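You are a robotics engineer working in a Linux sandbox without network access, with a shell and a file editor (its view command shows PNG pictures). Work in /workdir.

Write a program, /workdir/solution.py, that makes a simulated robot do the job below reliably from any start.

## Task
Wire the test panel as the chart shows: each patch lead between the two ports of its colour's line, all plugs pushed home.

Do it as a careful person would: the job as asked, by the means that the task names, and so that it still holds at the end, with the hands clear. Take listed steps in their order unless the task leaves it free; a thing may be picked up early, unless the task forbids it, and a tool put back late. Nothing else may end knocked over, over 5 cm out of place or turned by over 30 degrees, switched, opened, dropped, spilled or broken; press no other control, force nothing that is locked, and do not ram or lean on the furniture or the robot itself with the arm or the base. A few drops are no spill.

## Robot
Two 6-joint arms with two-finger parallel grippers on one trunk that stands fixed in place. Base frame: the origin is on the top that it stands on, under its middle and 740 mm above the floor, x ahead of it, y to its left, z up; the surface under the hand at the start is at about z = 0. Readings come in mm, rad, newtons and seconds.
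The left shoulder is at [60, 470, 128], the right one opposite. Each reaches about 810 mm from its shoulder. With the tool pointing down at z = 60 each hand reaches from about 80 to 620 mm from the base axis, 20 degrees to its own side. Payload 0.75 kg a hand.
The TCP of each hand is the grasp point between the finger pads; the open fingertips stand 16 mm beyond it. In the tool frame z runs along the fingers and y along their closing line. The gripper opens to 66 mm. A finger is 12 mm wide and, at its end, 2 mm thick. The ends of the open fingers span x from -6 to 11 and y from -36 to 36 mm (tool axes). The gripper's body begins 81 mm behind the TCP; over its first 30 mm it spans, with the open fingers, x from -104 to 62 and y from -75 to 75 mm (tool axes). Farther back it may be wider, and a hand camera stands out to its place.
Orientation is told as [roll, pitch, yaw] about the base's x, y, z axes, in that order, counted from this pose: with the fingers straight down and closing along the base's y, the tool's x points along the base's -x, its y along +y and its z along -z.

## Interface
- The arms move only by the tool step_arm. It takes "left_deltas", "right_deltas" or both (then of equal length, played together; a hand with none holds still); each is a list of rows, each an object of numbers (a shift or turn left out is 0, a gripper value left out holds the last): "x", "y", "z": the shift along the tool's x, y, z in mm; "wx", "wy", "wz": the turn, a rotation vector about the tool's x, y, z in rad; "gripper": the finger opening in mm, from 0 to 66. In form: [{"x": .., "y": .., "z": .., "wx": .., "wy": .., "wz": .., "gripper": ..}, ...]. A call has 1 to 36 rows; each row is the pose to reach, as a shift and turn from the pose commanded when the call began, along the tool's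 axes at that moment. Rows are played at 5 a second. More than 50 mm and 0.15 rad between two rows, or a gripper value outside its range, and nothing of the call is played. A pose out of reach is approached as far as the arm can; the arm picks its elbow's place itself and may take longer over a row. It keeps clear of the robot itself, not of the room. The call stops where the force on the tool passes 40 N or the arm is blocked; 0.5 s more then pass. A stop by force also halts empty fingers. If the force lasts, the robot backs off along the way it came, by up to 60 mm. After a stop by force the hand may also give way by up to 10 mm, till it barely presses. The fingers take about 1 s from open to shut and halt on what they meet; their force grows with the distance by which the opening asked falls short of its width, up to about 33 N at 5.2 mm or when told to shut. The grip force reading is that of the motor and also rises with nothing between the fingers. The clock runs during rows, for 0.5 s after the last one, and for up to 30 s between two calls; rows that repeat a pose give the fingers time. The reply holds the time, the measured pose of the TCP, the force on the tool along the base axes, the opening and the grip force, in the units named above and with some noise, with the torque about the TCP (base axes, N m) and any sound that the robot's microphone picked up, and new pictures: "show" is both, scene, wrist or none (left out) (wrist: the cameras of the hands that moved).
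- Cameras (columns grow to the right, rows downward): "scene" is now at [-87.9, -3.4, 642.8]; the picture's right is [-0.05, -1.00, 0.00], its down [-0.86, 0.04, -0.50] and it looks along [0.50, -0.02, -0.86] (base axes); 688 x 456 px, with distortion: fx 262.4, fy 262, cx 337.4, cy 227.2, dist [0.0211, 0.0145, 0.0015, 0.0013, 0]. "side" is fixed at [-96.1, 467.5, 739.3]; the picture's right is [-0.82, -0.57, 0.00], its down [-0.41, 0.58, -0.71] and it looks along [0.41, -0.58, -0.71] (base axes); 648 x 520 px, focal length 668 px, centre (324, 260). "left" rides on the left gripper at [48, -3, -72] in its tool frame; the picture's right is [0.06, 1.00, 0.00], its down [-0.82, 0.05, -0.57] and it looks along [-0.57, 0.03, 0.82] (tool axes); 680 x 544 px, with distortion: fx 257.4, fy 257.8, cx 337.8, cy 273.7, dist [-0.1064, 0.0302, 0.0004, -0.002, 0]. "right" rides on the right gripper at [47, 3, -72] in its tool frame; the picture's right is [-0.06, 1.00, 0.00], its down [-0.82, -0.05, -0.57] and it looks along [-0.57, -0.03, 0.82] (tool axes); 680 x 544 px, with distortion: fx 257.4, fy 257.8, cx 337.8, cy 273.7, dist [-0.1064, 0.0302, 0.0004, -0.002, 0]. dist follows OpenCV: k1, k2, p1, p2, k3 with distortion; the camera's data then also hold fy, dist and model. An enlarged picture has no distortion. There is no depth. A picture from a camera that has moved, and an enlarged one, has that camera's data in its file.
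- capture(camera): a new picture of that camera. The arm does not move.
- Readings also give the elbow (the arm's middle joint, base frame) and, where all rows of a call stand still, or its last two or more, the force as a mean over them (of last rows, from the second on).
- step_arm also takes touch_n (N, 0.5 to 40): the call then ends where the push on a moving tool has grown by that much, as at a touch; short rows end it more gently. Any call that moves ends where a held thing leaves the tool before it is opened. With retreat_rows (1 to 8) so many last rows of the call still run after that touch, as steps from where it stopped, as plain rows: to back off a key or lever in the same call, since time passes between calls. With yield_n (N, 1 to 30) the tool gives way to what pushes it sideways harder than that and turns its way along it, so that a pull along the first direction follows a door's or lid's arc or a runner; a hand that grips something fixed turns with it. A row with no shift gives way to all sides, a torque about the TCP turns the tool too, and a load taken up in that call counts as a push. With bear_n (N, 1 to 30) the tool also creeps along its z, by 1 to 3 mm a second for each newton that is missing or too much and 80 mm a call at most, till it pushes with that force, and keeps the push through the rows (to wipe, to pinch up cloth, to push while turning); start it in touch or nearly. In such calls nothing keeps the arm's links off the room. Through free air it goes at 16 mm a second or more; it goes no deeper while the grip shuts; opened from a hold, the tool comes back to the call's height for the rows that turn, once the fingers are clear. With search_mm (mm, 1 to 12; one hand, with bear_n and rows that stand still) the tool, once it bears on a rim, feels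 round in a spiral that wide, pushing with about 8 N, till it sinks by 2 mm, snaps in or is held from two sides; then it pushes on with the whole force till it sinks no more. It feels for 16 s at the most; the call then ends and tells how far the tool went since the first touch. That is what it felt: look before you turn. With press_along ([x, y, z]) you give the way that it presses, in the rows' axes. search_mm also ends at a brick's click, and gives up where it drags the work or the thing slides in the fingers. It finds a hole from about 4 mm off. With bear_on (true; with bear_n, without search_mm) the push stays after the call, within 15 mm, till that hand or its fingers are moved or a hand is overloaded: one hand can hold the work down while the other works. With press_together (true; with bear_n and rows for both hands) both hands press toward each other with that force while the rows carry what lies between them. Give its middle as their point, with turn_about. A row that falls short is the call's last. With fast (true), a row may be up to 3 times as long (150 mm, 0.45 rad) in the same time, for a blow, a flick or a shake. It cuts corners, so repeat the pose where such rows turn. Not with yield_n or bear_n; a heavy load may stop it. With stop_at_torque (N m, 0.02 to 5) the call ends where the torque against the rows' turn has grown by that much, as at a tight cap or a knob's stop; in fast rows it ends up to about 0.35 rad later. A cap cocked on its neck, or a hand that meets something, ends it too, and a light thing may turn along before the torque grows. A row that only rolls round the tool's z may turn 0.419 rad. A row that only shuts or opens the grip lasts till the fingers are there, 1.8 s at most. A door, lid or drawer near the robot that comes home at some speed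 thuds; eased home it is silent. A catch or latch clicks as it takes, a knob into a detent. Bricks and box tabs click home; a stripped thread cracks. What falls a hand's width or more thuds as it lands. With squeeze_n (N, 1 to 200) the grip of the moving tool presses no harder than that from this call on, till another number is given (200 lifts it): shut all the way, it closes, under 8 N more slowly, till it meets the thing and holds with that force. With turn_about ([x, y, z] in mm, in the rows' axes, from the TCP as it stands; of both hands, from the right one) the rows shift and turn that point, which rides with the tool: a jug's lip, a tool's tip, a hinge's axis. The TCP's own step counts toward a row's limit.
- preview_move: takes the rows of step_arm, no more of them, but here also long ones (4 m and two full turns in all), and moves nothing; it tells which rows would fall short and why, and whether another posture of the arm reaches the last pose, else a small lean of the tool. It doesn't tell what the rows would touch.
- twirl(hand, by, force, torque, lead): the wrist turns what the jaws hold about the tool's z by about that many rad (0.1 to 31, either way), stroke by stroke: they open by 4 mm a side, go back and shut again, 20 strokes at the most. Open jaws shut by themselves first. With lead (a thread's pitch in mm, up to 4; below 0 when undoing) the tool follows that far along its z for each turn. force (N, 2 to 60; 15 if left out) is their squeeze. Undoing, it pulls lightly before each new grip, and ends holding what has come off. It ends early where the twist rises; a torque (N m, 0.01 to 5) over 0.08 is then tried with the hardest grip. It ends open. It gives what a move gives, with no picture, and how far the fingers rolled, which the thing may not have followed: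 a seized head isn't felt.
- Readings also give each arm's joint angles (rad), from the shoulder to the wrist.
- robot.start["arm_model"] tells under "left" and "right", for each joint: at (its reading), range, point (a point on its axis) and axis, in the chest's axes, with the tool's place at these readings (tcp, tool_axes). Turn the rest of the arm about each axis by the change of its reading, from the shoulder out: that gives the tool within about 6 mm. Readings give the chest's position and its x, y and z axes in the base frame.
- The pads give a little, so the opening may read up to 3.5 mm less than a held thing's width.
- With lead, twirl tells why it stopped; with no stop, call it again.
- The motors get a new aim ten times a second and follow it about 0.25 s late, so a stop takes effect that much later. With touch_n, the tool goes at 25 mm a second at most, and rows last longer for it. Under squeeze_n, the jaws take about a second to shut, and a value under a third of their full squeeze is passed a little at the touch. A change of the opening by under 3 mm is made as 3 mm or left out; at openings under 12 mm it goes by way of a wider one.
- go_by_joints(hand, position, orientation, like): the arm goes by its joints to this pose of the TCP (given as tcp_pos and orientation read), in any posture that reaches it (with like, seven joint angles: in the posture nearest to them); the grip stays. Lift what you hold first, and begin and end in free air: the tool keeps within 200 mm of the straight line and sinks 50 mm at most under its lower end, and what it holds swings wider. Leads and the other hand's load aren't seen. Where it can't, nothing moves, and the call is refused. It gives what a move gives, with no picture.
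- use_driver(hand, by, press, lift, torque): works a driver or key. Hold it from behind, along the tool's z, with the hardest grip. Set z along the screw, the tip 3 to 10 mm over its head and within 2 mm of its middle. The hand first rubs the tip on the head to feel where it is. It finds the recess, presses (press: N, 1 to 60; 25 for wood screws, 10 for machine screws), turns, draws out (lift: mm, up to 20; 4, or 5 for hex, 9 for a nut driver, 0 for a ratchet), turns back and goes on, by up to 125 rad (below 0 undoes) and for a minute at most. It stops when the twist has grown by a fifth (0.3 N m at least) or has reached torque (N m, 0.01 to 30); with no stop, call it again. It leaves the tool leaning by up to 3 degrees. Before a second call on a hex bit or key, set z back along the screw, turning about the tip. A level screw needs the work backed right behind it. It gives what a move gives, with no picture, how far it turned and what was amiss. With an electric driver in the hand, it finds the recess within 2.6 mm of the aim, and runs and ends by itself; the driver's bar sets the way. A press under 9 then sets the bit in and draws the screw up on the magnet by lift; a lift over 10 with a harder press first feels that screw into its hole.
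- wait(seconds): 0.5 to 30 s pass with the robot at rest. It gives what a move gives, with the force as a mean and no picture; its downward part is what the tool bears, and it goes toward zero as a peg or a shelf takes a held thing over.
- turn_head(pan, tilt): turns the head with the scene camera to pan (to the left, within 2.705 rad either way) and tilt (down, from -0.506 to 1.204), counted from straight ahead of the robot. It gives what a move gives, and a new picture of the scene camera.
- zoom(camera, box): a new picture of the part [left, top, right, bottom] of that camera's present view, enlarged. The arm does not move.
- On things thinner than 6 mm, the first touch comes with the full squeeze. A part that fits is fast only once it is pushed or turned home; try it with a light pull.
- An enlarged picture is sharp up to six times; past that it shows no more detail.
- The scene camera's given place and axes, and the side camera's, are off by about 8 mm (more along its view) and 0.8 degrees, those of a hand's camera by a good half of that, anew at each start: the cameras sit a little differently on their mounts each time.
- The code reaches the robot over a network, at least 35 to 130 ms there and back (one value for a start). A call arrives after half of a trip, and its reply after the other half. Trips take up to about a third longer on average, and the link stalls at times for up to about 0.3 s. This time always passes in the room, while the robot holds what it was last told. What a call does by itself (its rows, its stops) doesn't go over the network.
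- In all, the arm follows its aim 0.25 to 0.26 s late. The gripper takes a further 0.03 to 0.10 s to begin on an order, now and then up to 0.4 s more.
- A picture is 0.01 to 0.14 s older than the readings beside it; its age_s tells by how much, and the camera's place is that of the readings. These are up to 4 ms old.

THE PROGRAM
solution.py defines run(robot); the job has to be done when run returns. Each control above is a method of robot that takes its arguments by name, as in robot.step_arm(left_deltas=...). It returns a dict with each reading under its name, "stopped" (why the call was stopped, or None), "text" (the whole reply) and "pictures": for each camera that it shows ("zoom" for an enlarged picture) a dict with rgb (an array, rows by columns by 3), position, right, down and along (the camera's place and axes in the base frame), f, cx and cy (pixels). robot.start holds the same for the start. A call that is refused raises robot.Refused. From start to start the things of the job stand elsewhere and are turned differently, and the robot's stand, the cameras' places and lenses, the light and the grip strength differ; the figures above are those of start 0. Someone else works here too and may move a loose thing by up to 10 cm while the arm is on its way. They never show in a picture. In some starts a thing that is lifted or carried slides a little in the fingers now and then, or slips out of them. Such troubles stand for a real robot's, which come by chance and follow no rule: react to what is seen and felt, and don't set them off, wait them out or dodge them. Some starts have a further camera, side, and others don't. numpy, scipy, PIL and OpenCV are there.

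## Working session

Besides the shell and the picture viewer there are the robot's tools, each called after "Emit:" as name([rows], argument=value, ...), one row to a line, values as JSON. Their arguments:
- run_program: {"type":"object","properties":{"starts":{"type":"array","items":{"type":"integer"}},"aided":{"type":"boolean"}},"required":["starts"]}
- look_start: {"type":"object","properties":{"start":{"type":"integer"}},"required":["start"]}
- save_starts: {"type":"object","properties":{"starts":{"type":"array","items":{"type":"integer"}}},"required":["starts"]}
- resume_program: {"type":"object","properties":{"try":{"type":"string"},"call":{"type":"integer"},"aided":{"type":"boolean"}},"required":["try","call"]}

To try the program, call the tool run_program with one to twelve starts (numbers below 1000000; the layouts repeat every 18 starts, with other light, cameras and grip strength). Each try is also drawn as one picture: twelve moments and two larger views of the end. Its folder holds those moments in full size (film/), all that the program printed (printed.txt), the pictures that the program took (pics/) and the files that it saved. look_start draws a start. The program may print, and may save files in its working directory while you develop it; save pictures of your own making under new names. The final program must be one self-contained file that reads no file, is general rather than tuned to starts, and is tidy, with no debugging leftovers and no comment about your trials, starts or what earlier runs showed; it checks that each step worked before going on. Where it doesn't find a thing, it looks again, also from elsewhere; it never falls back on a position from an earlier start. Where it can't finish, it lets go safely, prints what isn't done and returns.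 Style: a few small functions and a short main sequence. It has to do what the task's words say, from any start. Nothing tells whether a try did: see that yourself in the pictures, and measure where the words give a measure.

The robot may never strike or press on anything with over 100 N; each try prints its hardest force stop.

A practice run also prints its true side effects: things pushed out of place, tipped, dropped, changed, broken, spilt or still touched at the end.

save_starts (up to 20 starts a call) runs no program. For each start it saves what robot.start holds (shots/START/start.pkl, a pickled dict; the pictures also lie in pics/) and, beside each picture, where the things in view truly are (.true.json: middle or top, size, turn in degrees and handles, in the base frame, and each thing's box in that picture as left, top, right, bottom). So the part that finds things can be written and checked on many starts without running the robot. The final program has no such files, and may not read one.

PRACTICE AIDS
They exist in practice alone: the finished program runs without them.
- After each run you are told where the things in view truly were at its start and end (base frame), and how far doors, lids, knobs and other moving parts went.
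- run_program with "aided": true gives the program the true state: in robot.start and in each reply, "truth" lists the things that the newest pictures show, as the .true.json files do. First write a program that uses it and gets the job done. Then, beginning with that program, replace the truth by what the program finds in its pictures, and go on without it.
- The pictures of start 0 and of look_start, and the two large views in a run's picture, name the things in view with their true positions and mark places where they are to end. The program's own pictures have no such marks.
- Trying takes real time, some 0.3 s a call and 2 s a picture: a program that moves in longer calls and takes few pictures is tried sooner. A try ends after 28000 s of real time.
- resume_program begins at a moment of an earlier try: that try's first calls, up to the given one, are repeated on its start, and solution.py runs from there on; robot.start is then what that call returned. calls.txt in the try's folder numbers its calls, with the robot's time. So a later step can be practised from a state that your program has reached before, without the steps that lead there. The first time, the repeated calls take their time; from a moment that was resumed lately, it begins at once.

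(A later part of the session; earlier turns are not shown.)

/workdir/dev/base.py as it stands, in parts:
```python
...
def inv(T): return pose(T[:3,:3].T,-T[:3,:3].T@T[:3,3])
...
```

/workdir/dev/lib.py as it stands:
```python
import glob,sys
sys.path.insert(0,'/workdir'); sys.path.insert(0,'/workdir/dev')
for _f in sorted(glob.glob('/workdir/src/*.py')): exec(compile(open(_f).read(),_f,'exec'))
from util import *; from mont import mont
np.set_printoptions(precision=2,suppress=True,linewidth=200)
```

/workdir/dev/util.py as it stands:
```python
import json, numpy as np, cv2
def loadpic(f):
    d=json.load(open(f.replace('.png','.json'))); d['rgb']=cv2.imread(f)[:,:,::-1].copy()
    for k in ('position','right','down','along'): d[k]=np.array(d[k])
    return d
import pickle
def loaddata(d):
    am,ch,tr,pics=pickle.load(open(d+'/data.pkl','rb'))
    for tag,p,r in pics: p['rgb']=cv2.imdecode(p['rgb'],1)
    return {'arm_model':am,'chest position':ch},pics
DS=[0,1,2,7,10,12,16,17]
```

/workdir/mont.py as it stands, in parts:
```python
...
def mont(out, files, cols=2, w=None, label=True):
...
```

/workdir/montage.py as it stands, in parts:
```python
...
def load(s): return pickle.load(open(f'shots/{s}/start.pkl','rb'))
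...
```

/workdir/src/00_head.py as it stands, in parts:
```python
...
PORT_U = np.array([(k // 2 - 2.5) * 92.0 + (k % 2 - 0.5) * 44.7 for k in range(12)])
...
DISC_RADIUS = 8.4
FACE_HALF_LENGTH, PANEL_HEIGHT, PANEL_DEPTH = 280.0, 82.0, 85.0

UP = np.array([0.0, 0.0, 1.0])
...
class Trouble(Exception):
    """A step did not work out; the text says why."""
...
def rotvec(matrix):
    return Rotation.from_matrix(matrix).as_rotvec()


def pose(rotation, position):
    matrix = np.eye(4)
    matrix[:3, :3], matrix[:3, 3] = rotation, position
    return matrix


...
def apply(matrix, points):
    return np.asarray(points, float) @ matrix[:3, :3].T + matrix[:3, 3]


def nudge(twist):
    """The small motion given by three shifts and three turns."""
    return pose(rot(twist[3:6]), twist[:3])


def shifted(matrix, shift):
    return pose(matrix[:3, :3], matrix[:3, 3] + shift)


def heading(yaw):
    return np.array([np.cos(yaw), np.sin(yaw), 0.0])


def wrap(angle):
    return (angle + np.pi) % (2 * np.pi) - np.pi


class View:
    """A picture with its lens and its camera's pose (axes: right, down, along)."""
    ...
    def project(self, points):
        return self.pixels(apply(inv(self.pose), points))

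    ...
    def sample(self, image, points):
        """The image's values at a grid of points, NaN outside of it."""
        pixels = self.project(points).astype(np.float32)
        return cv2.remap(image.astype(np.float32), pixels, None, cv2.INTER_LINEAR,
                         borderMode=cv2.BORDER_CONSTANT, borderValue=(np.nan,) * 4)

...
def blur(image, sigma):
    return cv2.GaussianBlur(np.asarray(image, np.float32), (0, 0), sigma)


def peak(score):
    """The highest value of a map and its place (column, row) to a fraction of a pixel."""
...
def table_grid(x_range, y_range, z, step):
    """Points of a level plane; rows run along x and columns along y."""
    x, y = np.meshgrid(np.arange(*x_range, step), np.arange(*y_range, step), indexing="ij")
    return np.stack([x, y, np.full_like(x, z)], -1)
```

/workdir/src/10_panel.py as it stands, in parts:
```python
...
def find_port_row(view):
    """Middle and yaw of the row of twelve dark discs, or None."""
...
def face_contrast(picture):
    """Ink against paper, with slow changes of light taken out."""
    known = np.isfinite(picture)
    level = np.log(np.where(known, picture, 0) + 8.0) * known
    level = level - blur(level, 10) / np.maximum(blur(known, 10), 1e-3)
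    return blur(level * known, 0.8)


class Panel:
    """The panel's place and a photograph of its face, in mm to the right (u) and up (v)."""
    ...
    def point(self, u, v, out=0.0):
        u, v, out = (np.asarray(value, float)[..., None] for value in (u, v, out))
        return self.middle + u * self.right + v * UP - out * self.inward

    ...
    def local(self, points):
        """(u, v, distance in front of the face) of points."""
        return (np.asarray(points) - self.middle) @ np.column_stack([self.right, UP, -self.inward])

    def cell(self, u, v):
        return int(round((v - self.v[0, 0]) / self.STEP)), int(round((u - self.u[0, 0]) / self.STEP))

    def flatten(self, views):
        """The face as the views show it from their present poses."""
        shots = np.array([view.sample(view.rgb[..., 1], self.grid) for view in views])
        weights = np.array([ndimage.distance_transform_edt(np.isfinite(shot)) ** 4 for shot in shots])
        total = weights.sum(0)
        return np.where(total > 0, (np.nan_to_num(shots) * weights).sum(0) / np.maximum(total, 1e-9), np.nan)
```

View /workdir/view/a.png

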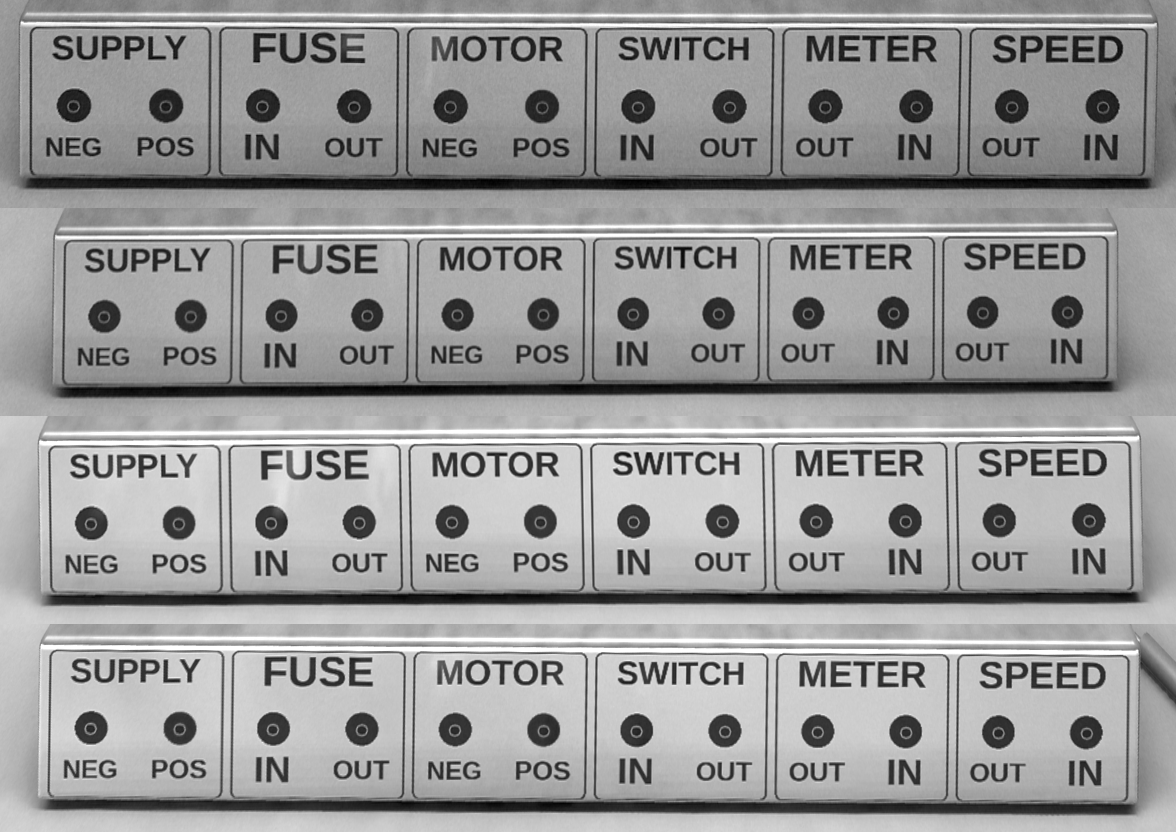

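```bash
cd /workdir; cat > src/20_plugs.py <<'E'


# ---------------------------------------------------------------- the plugs

# A plug along its own axis, from the middle of its body towards the pin.
RADIUS, PIN_RADIUS, CORD_RADIUS = 6.5, 2.0, 1.8
BODY_HALF, PIN_TIP, SLEEVE_END = 13.0, 27.0, -25.0
SLEEVE_RADII = (4.3, 3.0)

# Colours as (log red/green, log green/blue) against the mat's.
TINTS = {"red": (1.40, -0.07), "yellow": (0.42, 1.05), "green": (-0.65, 0.45), "blue": (-0.20, -0.72)}
GREY_TINT = (0.22, -0.10)
COLOURS = (*TINTS, "white", "black")


def ramp(value, zero, one):
    return np.clip((value - zero) / (one - zero), 0, 1)


def chroma(rgb, sigma=0.8):
    level = np.log(blur(rgb, sigma) + 4)
    return level[..., :2] - level[..., 1:], level[..., 1]


def mat_tint(rgb):
    """The colour of the mat: the commonest greenish one in the picture."""
    tint = chroma(rgb, 2.0)[0][::2, ::2].reshape(-1, 2)
    tint = tint[(tint[:, 0] < -0.04) & (tint[:, 0] > -0.5) & (tint[:, 1] > 0.03) & (tint[:, 1] < 0.5)]
    if len(tint) < 200:
        return None
    centre = np.median(tint, 0)
    for reach in (0.1, 0.06, 0.04):
        near = np.linalg.norm(tint - centre, axis=1) < reach
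        centre = np.median(tint[near], 0) if near.any() else centre
    return centre


def colour_maps(rgb, mat):
    """For each lead's colour and for the mat, how surely each pixel has it."""
    tint, level = chroma(rgb)
    tint = tint - mat
    maps = {"mat": ramp(np.linalg.norm(tint, axis=2), 0.16, 0.08)}
    for name, goal in (*TINTS.items(), ("grey", GREY_TINT)):
        size = np.hypot(*goal)
        along = tint @ np.array(goal) / size ** 2
        aside = np.abs(tint @ np.array([-goal[1], goal[0]])) / size
        if name == "grey":
            maps[name] = ramp(along, 0.3, 0.7) * ramp(along, 2.0, 1.6) * ramp(aside, 0.18, 0.11)
        else:
            maps[name] = ramp(along, 0.25, 0.6) * ramp(aside - 0.2 * size * along, 0.2, 0.1)
    weight, paper = (cv2.resize(blur(cv2.resize(image, None, fx=0.125, fy=0.125, interpolation=cv2.INTER_AREA), 3),
                                level.shape[::-1]) for image in (maps["mat"] + 1e-4, (maps["mat"] + 1e-4) * level))
    light = level - paper / weight
    maps["white"] = np.maximum(maps["grey"] * ramp(light, -0.25, 0.05), ramp(light, 0.4, 0.6) * ramp(tint[..., 1], 0.3, 0.15)
                               * (1 - np.max([maps[name] for name in TINTS], 0)))
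    maps["black"] = maps["grey"] * ramp(light, 0.1, -0.2)
    return maps


class Plug:
    """A plug by the middle of its body and the direction of its pin."""

    def __init__(self, colour, centre, yaw, pitch=0.0, score=0.0):
        self.colour, self.centre, self.yaw, self.pitch, self.score = colour, np.array(centre, float), yaw, pitch, score

    @property
    def axis(self):
        return np.cos(self.pitch) * heading(self.yaw) + np.sin(self.pitch) * UP

    def at(self, along):
        return self.centre + np.multiply.outer(along, self.axis)

    def rim(self, along, radius):
        side, angles = heading(self.yaw + np.pi / 2), np.linspace(0, 2 * np.pi, 20, endpoint=False)
        return self.at(along) + radius * (np.outer(np.cos(angles), side) + np.outer(np.sin(angles), np.cross(self.axis, side)))


def plug_stencils():
    """Seen from above at 1 mm a pixel, for every ten degrees: what is plug, less what is around it."""
    x, y = np.mgrid[-38:39, -38:39]
    for yaw in np.radians(np.arange(0, 360, 10)):
        along, aside = x * np.cos(yaw) + y * np.sin(yaw), np.abs(y * np.cos(yaw) - x * np.sin(yaw))
        body = (np.abs(along) <= BODY_HALF) & (aside <= RADIUS - 1)
        sleeve = (along < -BODY_HALF - 2) & (along > SLEEVE_END - 7) & (aside <= np.where(along > SLEEVE_END, 3, 1.5))
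        beside = (along < BODY_HALF) & (along > SLEEVE_END) & (np.abs(aside - np.where(along > -BODY_HALF - 3, 10, 8)) <= 1.5)
        ahead = (along > BODY_HALF + 3) & (along < PIN_TIP + 8) & (aside <= 6) & ((aside > 2.5) | (along > PIN_TIP + 1))
        yield yaw, np.float32(0.6 * body / body.sum() + 0.4 * sleeve / sleeve.sum()
                              - 0.7 * beside / beside.sum() - 0.7 * ahead / ahead.sum())


STENCILS = list(plug_stencils())


def find_plugs(plan, origin, colour):
    """The plugs in a plan of one colour (1 mm a pixel, rows along x), the likeliest first."""
    plan = np.pad(np.nan_to_num(plan).astype(np.float32), 48)
    thick = blur(plan, 3.0)
    rows, columns = np.nonzero((thick > 0.62) & (thick == cv2.dilate(thick, np.ones((9, 9)))))
    found = []
    for index in np.argsort(-thick[rows, columns])[:60]:
        row, column = rows[index], columns[index]
        crop = plan[row - 47:row + 48, column - 47:column + 48]
        (score, place), yaw = max(((peak(cv2.matchTemplate(crop, stencil, cv2.TM_CCORR)), yaw) for yaw, stencil in STENCILS),
                                  key=lambda match: match[0][0])
        centre = (origin[0] + row - 57 + place[1], origin[1] + column - 57 + place[0], RADIUS)
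        found.append(Plug(colour, centre, wrap(yaw), score=score))
    kept = []
    for plug in sorted(found, key=lambda plug: -plug.score):
        if plug.score > 0.45 and all(np.linalg.norm(plug.centre - other.centre) > 10 for other in kept):
            kept.append(plug)
    return kept


def fit_plug(view, likeness, plug):
    """The plug moved on the table till its outline best covers its colour in the picture."""
    pixels = view.project(np.vstack([plug.rim(along, 14.0) for along in (SLEEVE_END - 8, PIN_TIP)]))
    low = np.maximum(pixels.min(0), 0).astype(int)
    high = np.minimum(pixels.max(0), likeness.shape[::-1]).astype(int)
    if np.any(high - low < 8):
        return Plug(plug.colour, plug.centre, plug.yaw)
    scale = 260.0 / np.max(high - low)
    gain = cv2.resize(np.float32(likeness[low[1]:high[1], low[0]:high[0]]), None, fx=scale, fy=scale) - 0.5
    parts = (((BODY_HALF, RADIUS), (-BODY_HALF, RADIUS)), ((-BODY_HALF, SLEEVE_RADII[0]), (SLEEVE_END, SLEEVE_RADII[1])))

    def moved(step):
        return Plug(plug.colour, plug.centre + (step[0], step[1], 0), plug.yaw + step[2] / 20)

    def cover(step):
        mask = np.zeros(gain.shape, np.uint8)
        for part in parts:
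            outline = view.project(np.vstack([moved(step).rim(along, radius) for along, radius in part]))
            hull = cv2.convexHull(np.int32(((outline - low + 0.5) * scale - 0.5) * 16))
            cv2.fillConvexPoly(mask, hull, 255, cv2.LINE_AA, 4)
        return mask / 255.0

    start = np.vstack([np.zeros(3), 2.0 * np.eye(3)])
    best = minimize(lambda step: -np.sum(cover(step) * gain), start[0], method="Nelder-Mead",
                    options={"initial_simplex": start, "xatol": 0.1, "fatol": 1.0})
    fitted = moved(best.x)
    fitted.score = 0.5 - best.fun / max(cover(best.x).sum(), 1.0)
    return fitted
E
cat > dev/t1.py <<'E'
import sys,time,json; sys.path.insert(0,'dev')
from lib import *
def truth(s):
    return [t for t in json.load(open(f'shots/{s}/pics/000_scene.true.json'))['things'] if 'plug' in t['name']]
out=[]
for s in DS:
    st,pics=loaddata(f'runs/008_start{s}'); t0=time.time()
    det=[]
    for k in (6,7):
        v=View(pics[k][1]); mat=mat_tint(v.rgb); M=colour_maps(v.rgb,mat); grid=table_grid((100,480),(-420,440),RADIUS,1.)
        im=v.rgb[:,:,::-1].copy()
        for c in COLOURS:
            for p in find_plugs(v.sample(M[c],grid),grid[0,0],c):
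                q=fit_plug(v,M[c],p); det.append((v,q,p.score))
                a,b=v.project(q.at(np.array([0,30.]))).astype(int); cv2.line(im,a,b,(255,0,255),1); cv2.putText(im,f'{c[:3]}{p.score:.2f}/{q.score:.2f}',a+[-30,20+15*(len(det)%3)],0,.45,(0,255,255))
        if s in (0,7,16): out.append(im)
    pairs=[]
    for v,q,sc in det:
        T=[t for t in truth(s) if t['name'].startswith(q.colour)]
        if T and sc>0.7 and q.score>0.8:
            t=min(T,key=lambda t:np.linalg.norm(t['centre']-q.centre))
            if np.linalg.norm(t['centre']-q.centre)<35: pairs.append((v,v.project(q.centre),np.r_[t['centre'][:2],6.5]-heading(np.radians(t['yaw']+90)),np.degrees(q.yaw)-t['yaw']-90))
    v0=pairs[0][0]
    def res(x): return np.r_[np.concatenate([v.pixels(apply(inv(v.read@nudge(x)),X))-uv for v,uv,X,_ in pairs])/0.6,x[:3]/8,x[3:]/0.014]
    r=least_squares(res,np.zeros(6),x_scale=[1,1,1,.001,.001,.001],loss='soft_l1')
    vs=[View(p) for t,p,_ in pics if t in('panel','wide')]
    for v in vs: v.pose=v.read@nudge(r.x)
    m,yaw=find_port_row(vs[0]); P=Panel(m,yaw); f=P.flatten(vs[1:]); f=np.nan_to_num(f)
    x,y=np.mgrid[-22:23,-22:23]*.5; d=blur(np.hypot(x,y)>8.4,1); U=[]
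    for u in PORT_U:
        i,j=P.cell(u,0); sc,pl=peak(cv2.matchTemplate(np.float32(f[i-42:i+43,j-42:j+43]),d,cv2.TM_CCOEFF_NORMED)); U.append(u+(pl[0]-20)*.5)
    U=np.array(U)
    print(s,len(pairs),r.x[:3],np.degrees(r.x[3:]),'rms',np.std(r.fun[:-6])*.6,'yaw',np.std([p[3] for p in pairs]).round(1),m,np.degrees(yaw).round(1),'mod',np.mean(np.diff(U[::2])+np.diff(U[1::2])).round(2)/2,'pair',np.mean(U[1::2]-U[::2]).round(2),round(time.time()-t0))
mont('view/a.png',out,2)
E
python3 dev/t1.py
```

```text
0 11 [-9.03  1.25 18.15] [-0.8   0.48 -0.23] rms 0.39078770388237727 yaw 0.3 [388.7   23.38  42.  ] 1.2 mod 90.31 pair 43.64 5
1 11 [-2.1  -1.89 -8.81] [ 0.97  0.02 -0.52] rms 0.3466889959598225 yaw 0.2 [443.99 -13.24  42.  ] 0.8 mod 90.185 pair 43.59 4
2 10 [  3.36   5.81 -11.72] [-0.14  0.35  0.01] rms 0.27236420913474146 yaw 0.4 [441.73  41.6   42.  ] -1.2 mod 90.03 pair 43.5 2
7 11 [  0.66   8.89 -15.1 ] [-0.09 -1.09 -0.49] rms 0.4800989298064062 yaw 0.3 [400.83  -9.61  42.  ] -0.0 mod 90.075 pair 43.55 4
10 11 [-11.29  -4.79   9.3 ] [ 0.03 -0.19 -0.04] rms 0.467869355776659 yaw 0.2 [442.68  -6.51  42.  ] -1.6 mod 90.11 pair 43.55 3
12 11 [-1.34 -1.8  10.11] [ 0.2  -0.32  0.69] rms 0.27042214660457903 yaw 0.2 [400.73  -9.92  42.  ] -0.0 mod 90.01 pair 43.5 6
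16 11 [ -7.23   0.59 -10.01] [ 0.07 -0.11 -0.02] rms 0.33829451691383666 yaw 0.1 [393.01  44.49  42.  ] -0.0 mod 90.1 pair 43.54 7
17 8 [13.43  1.29  4.91] [0.31 0.79 0.37] rms 18.02134148896285 yaw 0.8 [393.73  27.75  42.  ] -1.6 mod 90.31 pair 43.64 5
```

View /workdir/view/a.png

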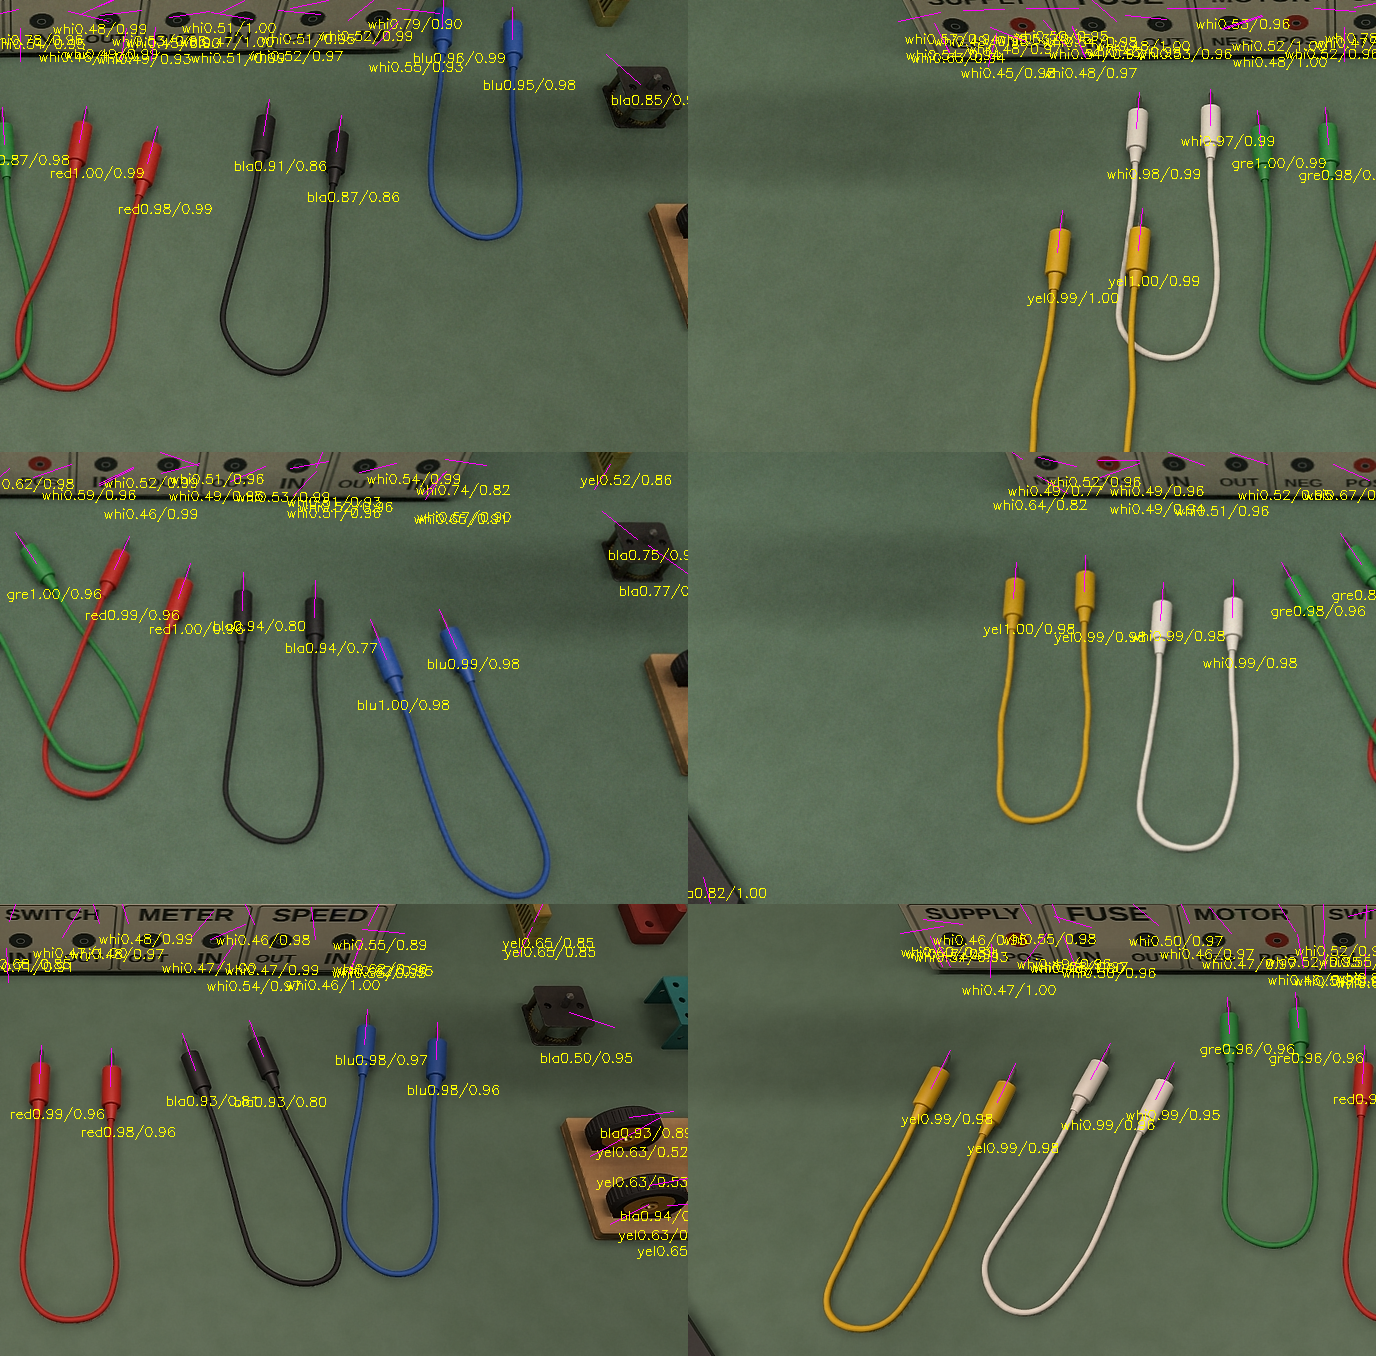

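```bash
cd /workdir; sed -i 's/^PORT_U = .*/PORT_U = np.array([(k \/\/ 2 - 2.5) * 90.0 + (k % 2 - 0.5) * 43.5 for k in range(12)])/; s/^PORT_Z = .*/PORT_Z = 42.5/; s/^DISC_RADIUS = .*/DISC_RADIUS = 8.2\nFRAME_LINES = (-33.5, 37.0)/; s/= 280.0, 82.0, 85.0/= 272.0, 84.0, 85.0/' src/00_head.py
cat >> src/10_panel.py <<'E'

    def photograph(self, views):
        """Fix the head camera's pose by the discs and frame lines, and keep the face it sees."""
        x, y = np.mgrid[-22:23, -22:23] * self.STEP
        disc = blur(np.hypot(x, y) > DISC_RADIUS, 1.0)
        for reach in (26, 8, 4):
            face, seen, true = np.nan_to_num(self.flatten(views)).astype(np.float32), [], []
            for u in PORT_U:
                row, column = self.cell(u, 0.0)
                crop = face[row - 22 - reach:row + 23 + reach, column - 22 - reach:column + 23 + reach]
                score, place = peak(cv2.matchTemplate(crop, disc, cv2.TM_CCOEFF_NORMED))
                if score > 0.7:
                    seen.append((u, 0.0) + (place - reach) * self.STEP)
                    true.append((u, 0.0))
            if len(seen) < 11:
                raise Trouble("the panel's ports are not all in view")
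            for u, v in [(u, v) for u in PORT_U for v in FRAME_LINES if reach < 10]:
                row, column = self.cell(u, v)
                profile = np.median(face[row - 4:row + 5, column - 20:column + 21], axis=1)
                seen.append((u, v + (peak(-np.tile(profile[:, None], 3) * [1.1, 1, 1.1])[1][1] - 4) * self.STEP))
                true.append((u, v))
            views[0].pose = solve_pose(views[0], self.point(*np.transpose(true)),
                                       views[0].project(self.point(*np.transpose(seen))), views[0].pose, (30.0, 0.04))[0]
            for view in views:
                view.pose = views[0].pose
        self.face = face_contrast(self.flatten(views))
        texture = cv2.cornerMinEigenVal(self.face, 25)
        texture[(np.abs(self.u) > FACE_HALF_LENGTH - 10) | (self.v < -29) | (self.v > 31)] = 0
        tops = (texture == cv2.dilate(texture, np.ones((13, 13)))) & (texture > 0.05 * texture.max())
        self.marks = np.argwhere(tops)

    def matches(self, view, reach):
        """For each mark of the face that is in view, how well it fits at each shift up to reach."""
        half, reach = 16, int(reach / self.STEP)
        flat = view.sample(blur(view.rgb[..., 1], max(0.3, 0.4 * self.STEP * view.focal[0] / abs(self.local(view.pose[:3, 3])[2]))), self.grid)
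        seen, known = np.pad(face_contrast(flat), reach), np.isfinite(flat)
        for row, column in self.marks:
            if known[row - half:row + half + 1, column - half:column + half + 1].all():
                patch = self.face[row - half:row + half + 1, column - half:column + half + 1]
                crop = seen[row - half:row + half + 2 * reach + 1, column - half:column + half + 2 * reach + 1]
                yield (self.u[row, column], self.v[row, column]), cv2.matchTemplate(crop, patch, cv2.TM_CCOEFF_NORMED)

    def register(self, view, rough=False):
        """Correct the view's pose by the face's marks; returns how firmly (a 6 x 6 weight), or None."""
        guess, firmness = view.pose, None
        if rough:
            votes = [cv2.dilate(ramp(fit, 0.55, 0.9), np.ones((13, 13))) for _, fit in self.matches(view, 45)]
            if votes:
                shift = peak(blur(sum(votes), 3))[1] * self.STEP - 45
                view.pose = shifted(view.pose, -shift[0] * self.right - shift[1] * UP)
        for reach in (12, 6, 2.5)[0 if rough else 1:]:
            fits = [(mark, *peak(fit)) for mark, fit in self.matches(view, reach)]
            fits = [(mark, mark + place * self.STEP - reach) for mark, score, place in fits
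                    if score > 0.75 and np.abs(place * self.STEP - reach).max() < reach - 0.4]
            if len(fits) < 6:
                break
            true, seen = (self.point(*np.transpose(points)) for points in zip(*fits))
            view.pose, errors, firmness = solve_pose(view, true, view.project(seen), view.pose,
                                                     (15.0, 0.08) if rough else (4.0, 0.02))
            view.support = int(np.sum(errors < 2.5))
        else:
            if view.support >= max(6, 0.6 * len(fits)):
                return firmness
        view.pose = guess
        return None


def solve_pose(view, points, pixels, guess, doubt):
    """The camera pose near the guess that shows the points at these pixels."""
    scale = np.repeat(doubt, 3)
    unit = max(0.4, view.focal[0] / 1000)

    def misses(step):
        return (view.pixels(apply(inv(guess @ nudge(step * scale)), points)) - pixels) / unit

    step = np.zeros(6)
    for width in (12.0, 4.0, 1.5):
        weight = 1 / np.sqrt(1 + (np.linalg.norm(misses(step), axis=1, keepdims=True) / width) ** 2)
        fit = least_squares(lambda trial: np.r_[(misses(trial) * weight).ravel(), trial], step, loss="cauchy", f_scale=2 * width)
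        step = fit.x
    slopes = fit.jac[:-6] / scale
    return guess @ nudge(step * scale), np.linalg.norm(misses(step), axis=1), slopes.T @ slopes
E
python3 - <<'E'
import re
s=open('/workdir/src/10_panel.py').read()
s=s.replace("(peak(-np.tile(profile[:, None], 3) * [1.1, 1, 1.1])[1][1] - 4)","(peak(-profile[:, None] - [1, 0, 1])[1][1] - 4)")
open('/workdir/src/10_panel.py','w').write(s)
E
cat > dev/t2.py <<'E'
import sys,time,json; sys.path.insert(0,'dev')
from lib import *
out=[];ALL={}
for s in DS:
    st,pics=loaddata(f'runs/008_start{s}'); t0=time.time()
    w=View(pics[1][1]); P=Panel(*find_port_row(w)); vs=[View(p) for t,p,_ in pics if t=='panel']
    P.photograph(vs); D=inv(vs[0].read)@vs[0].pose
    f=np.nan_to_num(P.flatten(vs)); prof=np.median(f[:,100:-100],1)
    lines=[P.v[0,0]+.5*(i-6+peak(-prof[i-6:i+7,None]-[1,0,1])[1][1]) for i in (P.cell(0,v)[0] for v in FRAME_LINES)]
    print(s,len(P.marks),D[:3,3],np.degrees(rotvec(D[:3,:3])),np.array(lines))
    for t,p,r in pics:
        if t not in('left','right'): continue
        v=View(p); t1=time.time(); F=P.register(v,True)
        if F is None: print('  FAIL',s,t); continue
        D=v.pose@inv(v.read); ALL.setdefault((s,t),[]).append((v.read,v.pose,F,r))
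        sd=np.sqrt(np.diag(np.linalg.inv(F)))
        if s in (0,17): print('  ',t,v.support,v.pose[:3,3]-v.read[:3,3],np.degrees(rotvec(D[:3,:3])),'sd',sd[:3],np.degrees(sd[3:]),round(time.time()-t1,1))
    ALL[s]=st
    if s in (0,17):
        im=cv2.cvtColor(np.uint8(np.clip(P.face*150+160,0,255)),cv2.COLOR_GRAY2BGR)
        for i,j in P.marks: cv2.circle(im,(int(j),int(i)),2,(0,0,255),-1)
        out+=[im[::-1],cv2.cvtColor(np.uint8(np.clip(face_contrast(v.sample(v.rgb[...,1],P.grid))*150+160,0,255)),cv2.COLOR_GRAY2BGR)[::-1]]
pickle.dump(ALL,open('dev/reg.pkl','wb')); mont('view/a.png',out,1)
E
python3 dev/t2.py
```

```text
0 126 [-17.47  16.45  29.84] [1.46 1.3  0.08] [-33.8   36.91]
   left 51 [ 3.24 -4.1  -2.7 ] [-4.71 -2.98  0.43] sd [0.35 1.36 0.48] [0.38 0.09 0.04] 0.2
   left 15 [ 5.03 -4.27 -6.7 ] [-4.5  -4.16  0.41] sd [0.48 2.68 0.43] [0.88 0.15 0.1 ] 0.3
   left 11 [18.52  4.07 -2.99] [-6.62 -2.65 -2.73] sd [2.29 2.25 0.84] [0.83 0.85 0.52] 0.3
   left 26 [  9.66 -13.85 -14.65] [-2.84 -5.6   3.75] sd [0.79 2.14 0.67] [0.53 0.24 0.21] 0.2
   left 34 [14.53 -3.22  1.88] [-5.2  -0.21 -0.92] sd [0.52 0.77 0.88] [0.24 0.2  0.09] 0.3
  FAIL 0 left
   left 47 [17.02 -0.38  0.59] [-4.69  1.14 -1.28] sd [1.18 2.3  0.92] [0.49 0.23 0.26] 0.3
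   right 43 [  5.51  -7.03 -13.15] [ 1.2  -3.17 -0.3 ] sd [0.4  1.65 0.51] [0.46 0.11 0.04] 0.2
   right 14 [  4.64 -16.94 -25.22] [ 2.79 -7.76  2.7 ] sd [0.74 3.94 0.81] [1.32 0.25 0.11] 0.3
  FAIL 0 right
   right 15 [  5.91  -6.6  -16.69] [ 1.16 -3.87 -0.2 ] sd [1.58 3.98 1.84] [1.04 0.54 0.36] 0.2
   right 18 [19.13 -3.4  -5.93] [ 0.95 -0.28 -0.32] sd [0.77 2.12 1.92] [0.75 0.39 0.1 ] 0.3
  FAIL 0 right
   right 44 [23.77 -9.64 -9.75] [ 1.29 -0.36  1.  ] sd [1.27 2.12 1.22] [0.47 0.26 0.23] 0.3
1 134 [-11.67  44.96 -17.58] [3.17 0.74 0.24] [-34.14  36.88]
  FAIL 1 right
2 128 [-2.46 38.   -2.84] [ 2.73  0.18 -0.1 ] [-34.05  36.83]
  FAIL 2 right
7 132 [11.16 37.69 -6.16] [ 2.78 -0.8  -0.18] [-34.    36.81]
  FAIL 7 left
  FAIL 7 right
  FAIL 7 right
  FAIL 7 right
10 115 [ 2.26 36.37  9.11] [ 2.75 -0.17 -0.05] [-33.94  36.84]
  FAIL 10 left
  FAIL 10 left
  FAIL 10 right
12 127 [16.6  35.29  7.68] [ 2.74 -1.2   0.06] [-33.95  36.86]
  FAIL 12 right
  FAIL 12 right
  FAIL 12 right
16 125 [ 3.06 34.44 -9.41] [ 2.59 -0.2  -0.02] [-33.98  36.86]
  FAIL 16 right
17 128 [-9.48 32.43  4.61] [ 2.54  0.65 -0.15] [-33.91  36.87]
   left 26 [-26.85  30.79 -13.21] [-2.99 -3.8  -1.28] sd [2.13 2.08 0.71] [0.55 0.56 0.12] 0.2
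   left 9 [10.35 19.85  4.07] [-0.97  6.09  1.18] sd [0.46 3.13 0.3 ] [1.06 0.14 0.1 ] 0.2
   left 13 [-9.07 33.81 -6.56] [-3.56 -2.04 -1.76] sd [0.26 1.5  0.66] [0.53 0.1  0.18] 0.2
   left 30 [-13.35  13.93 -16.31] [-1.57 -3.3   2.74] sd [0.8  1.66 0.75] [0.41 0.22 0.17] 0.2
   left 35 [ -6.4   28.03 -10.01] [-3.13 -1.2  -2.4 ] sd [0.49 0.72 0.17] [0.24 0.12 0.07] 0.2
   left 13 [-6.67 27.37 -6.93] [-3.35 -0.47 -2.36] sd [0.65 1.97 2.12] [0.66 0.41 0.19] 0.2
   left 49 [-9.85 32.33 -6.06] [-2.17  0.17 -1.56] sd [1.19 2.69 1.14] [0.55 0.23 0.27] 0.3
   right 43 [-10.94  30.41  -9.33] [ 3.83 -4.66 -1.97] sd [0.37 1.44 0.45] [0.41 0.1  0.04] 0.2
   right 24 [-11.48  29.06 -14.15] [ 4.19 -5.61 -1.4 ] sd [0.47 1.67 0.51] [0.55 0.16 0.05] 0.2
   right 7 [18.36 32.92  6.82] [0.68 3.51 0.97] sd [0.7  2.03 1.27] [0.84 0.33 0.3 ] 0.2
   right 20 [ -5.73  39.94 -25.04] [ 1.39 -7.8  -5.64] sd [0.94 2.33 0.78] [0.58 0.29 0.26] 0.2
   right 40 [-1.82 34.11 -7.18] [ 4.6  -1.09 -0.32] sd [0.4  0.61 0.84] [0.18 0.16 0.07] 0.2
   right 13 [-14.45  31.38 -14.97] [ 3.73 -7.88 -2.02] sd [0.64 3.44 0.63] [1.3  0.24 0.06] 0.2
   right 54 [-0.58 29.27 -5.25] [ 4.5  -0.58 -0.04] sd [1.07 2.15 1.01] [0.46 0.21 0.24] 0.3
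```

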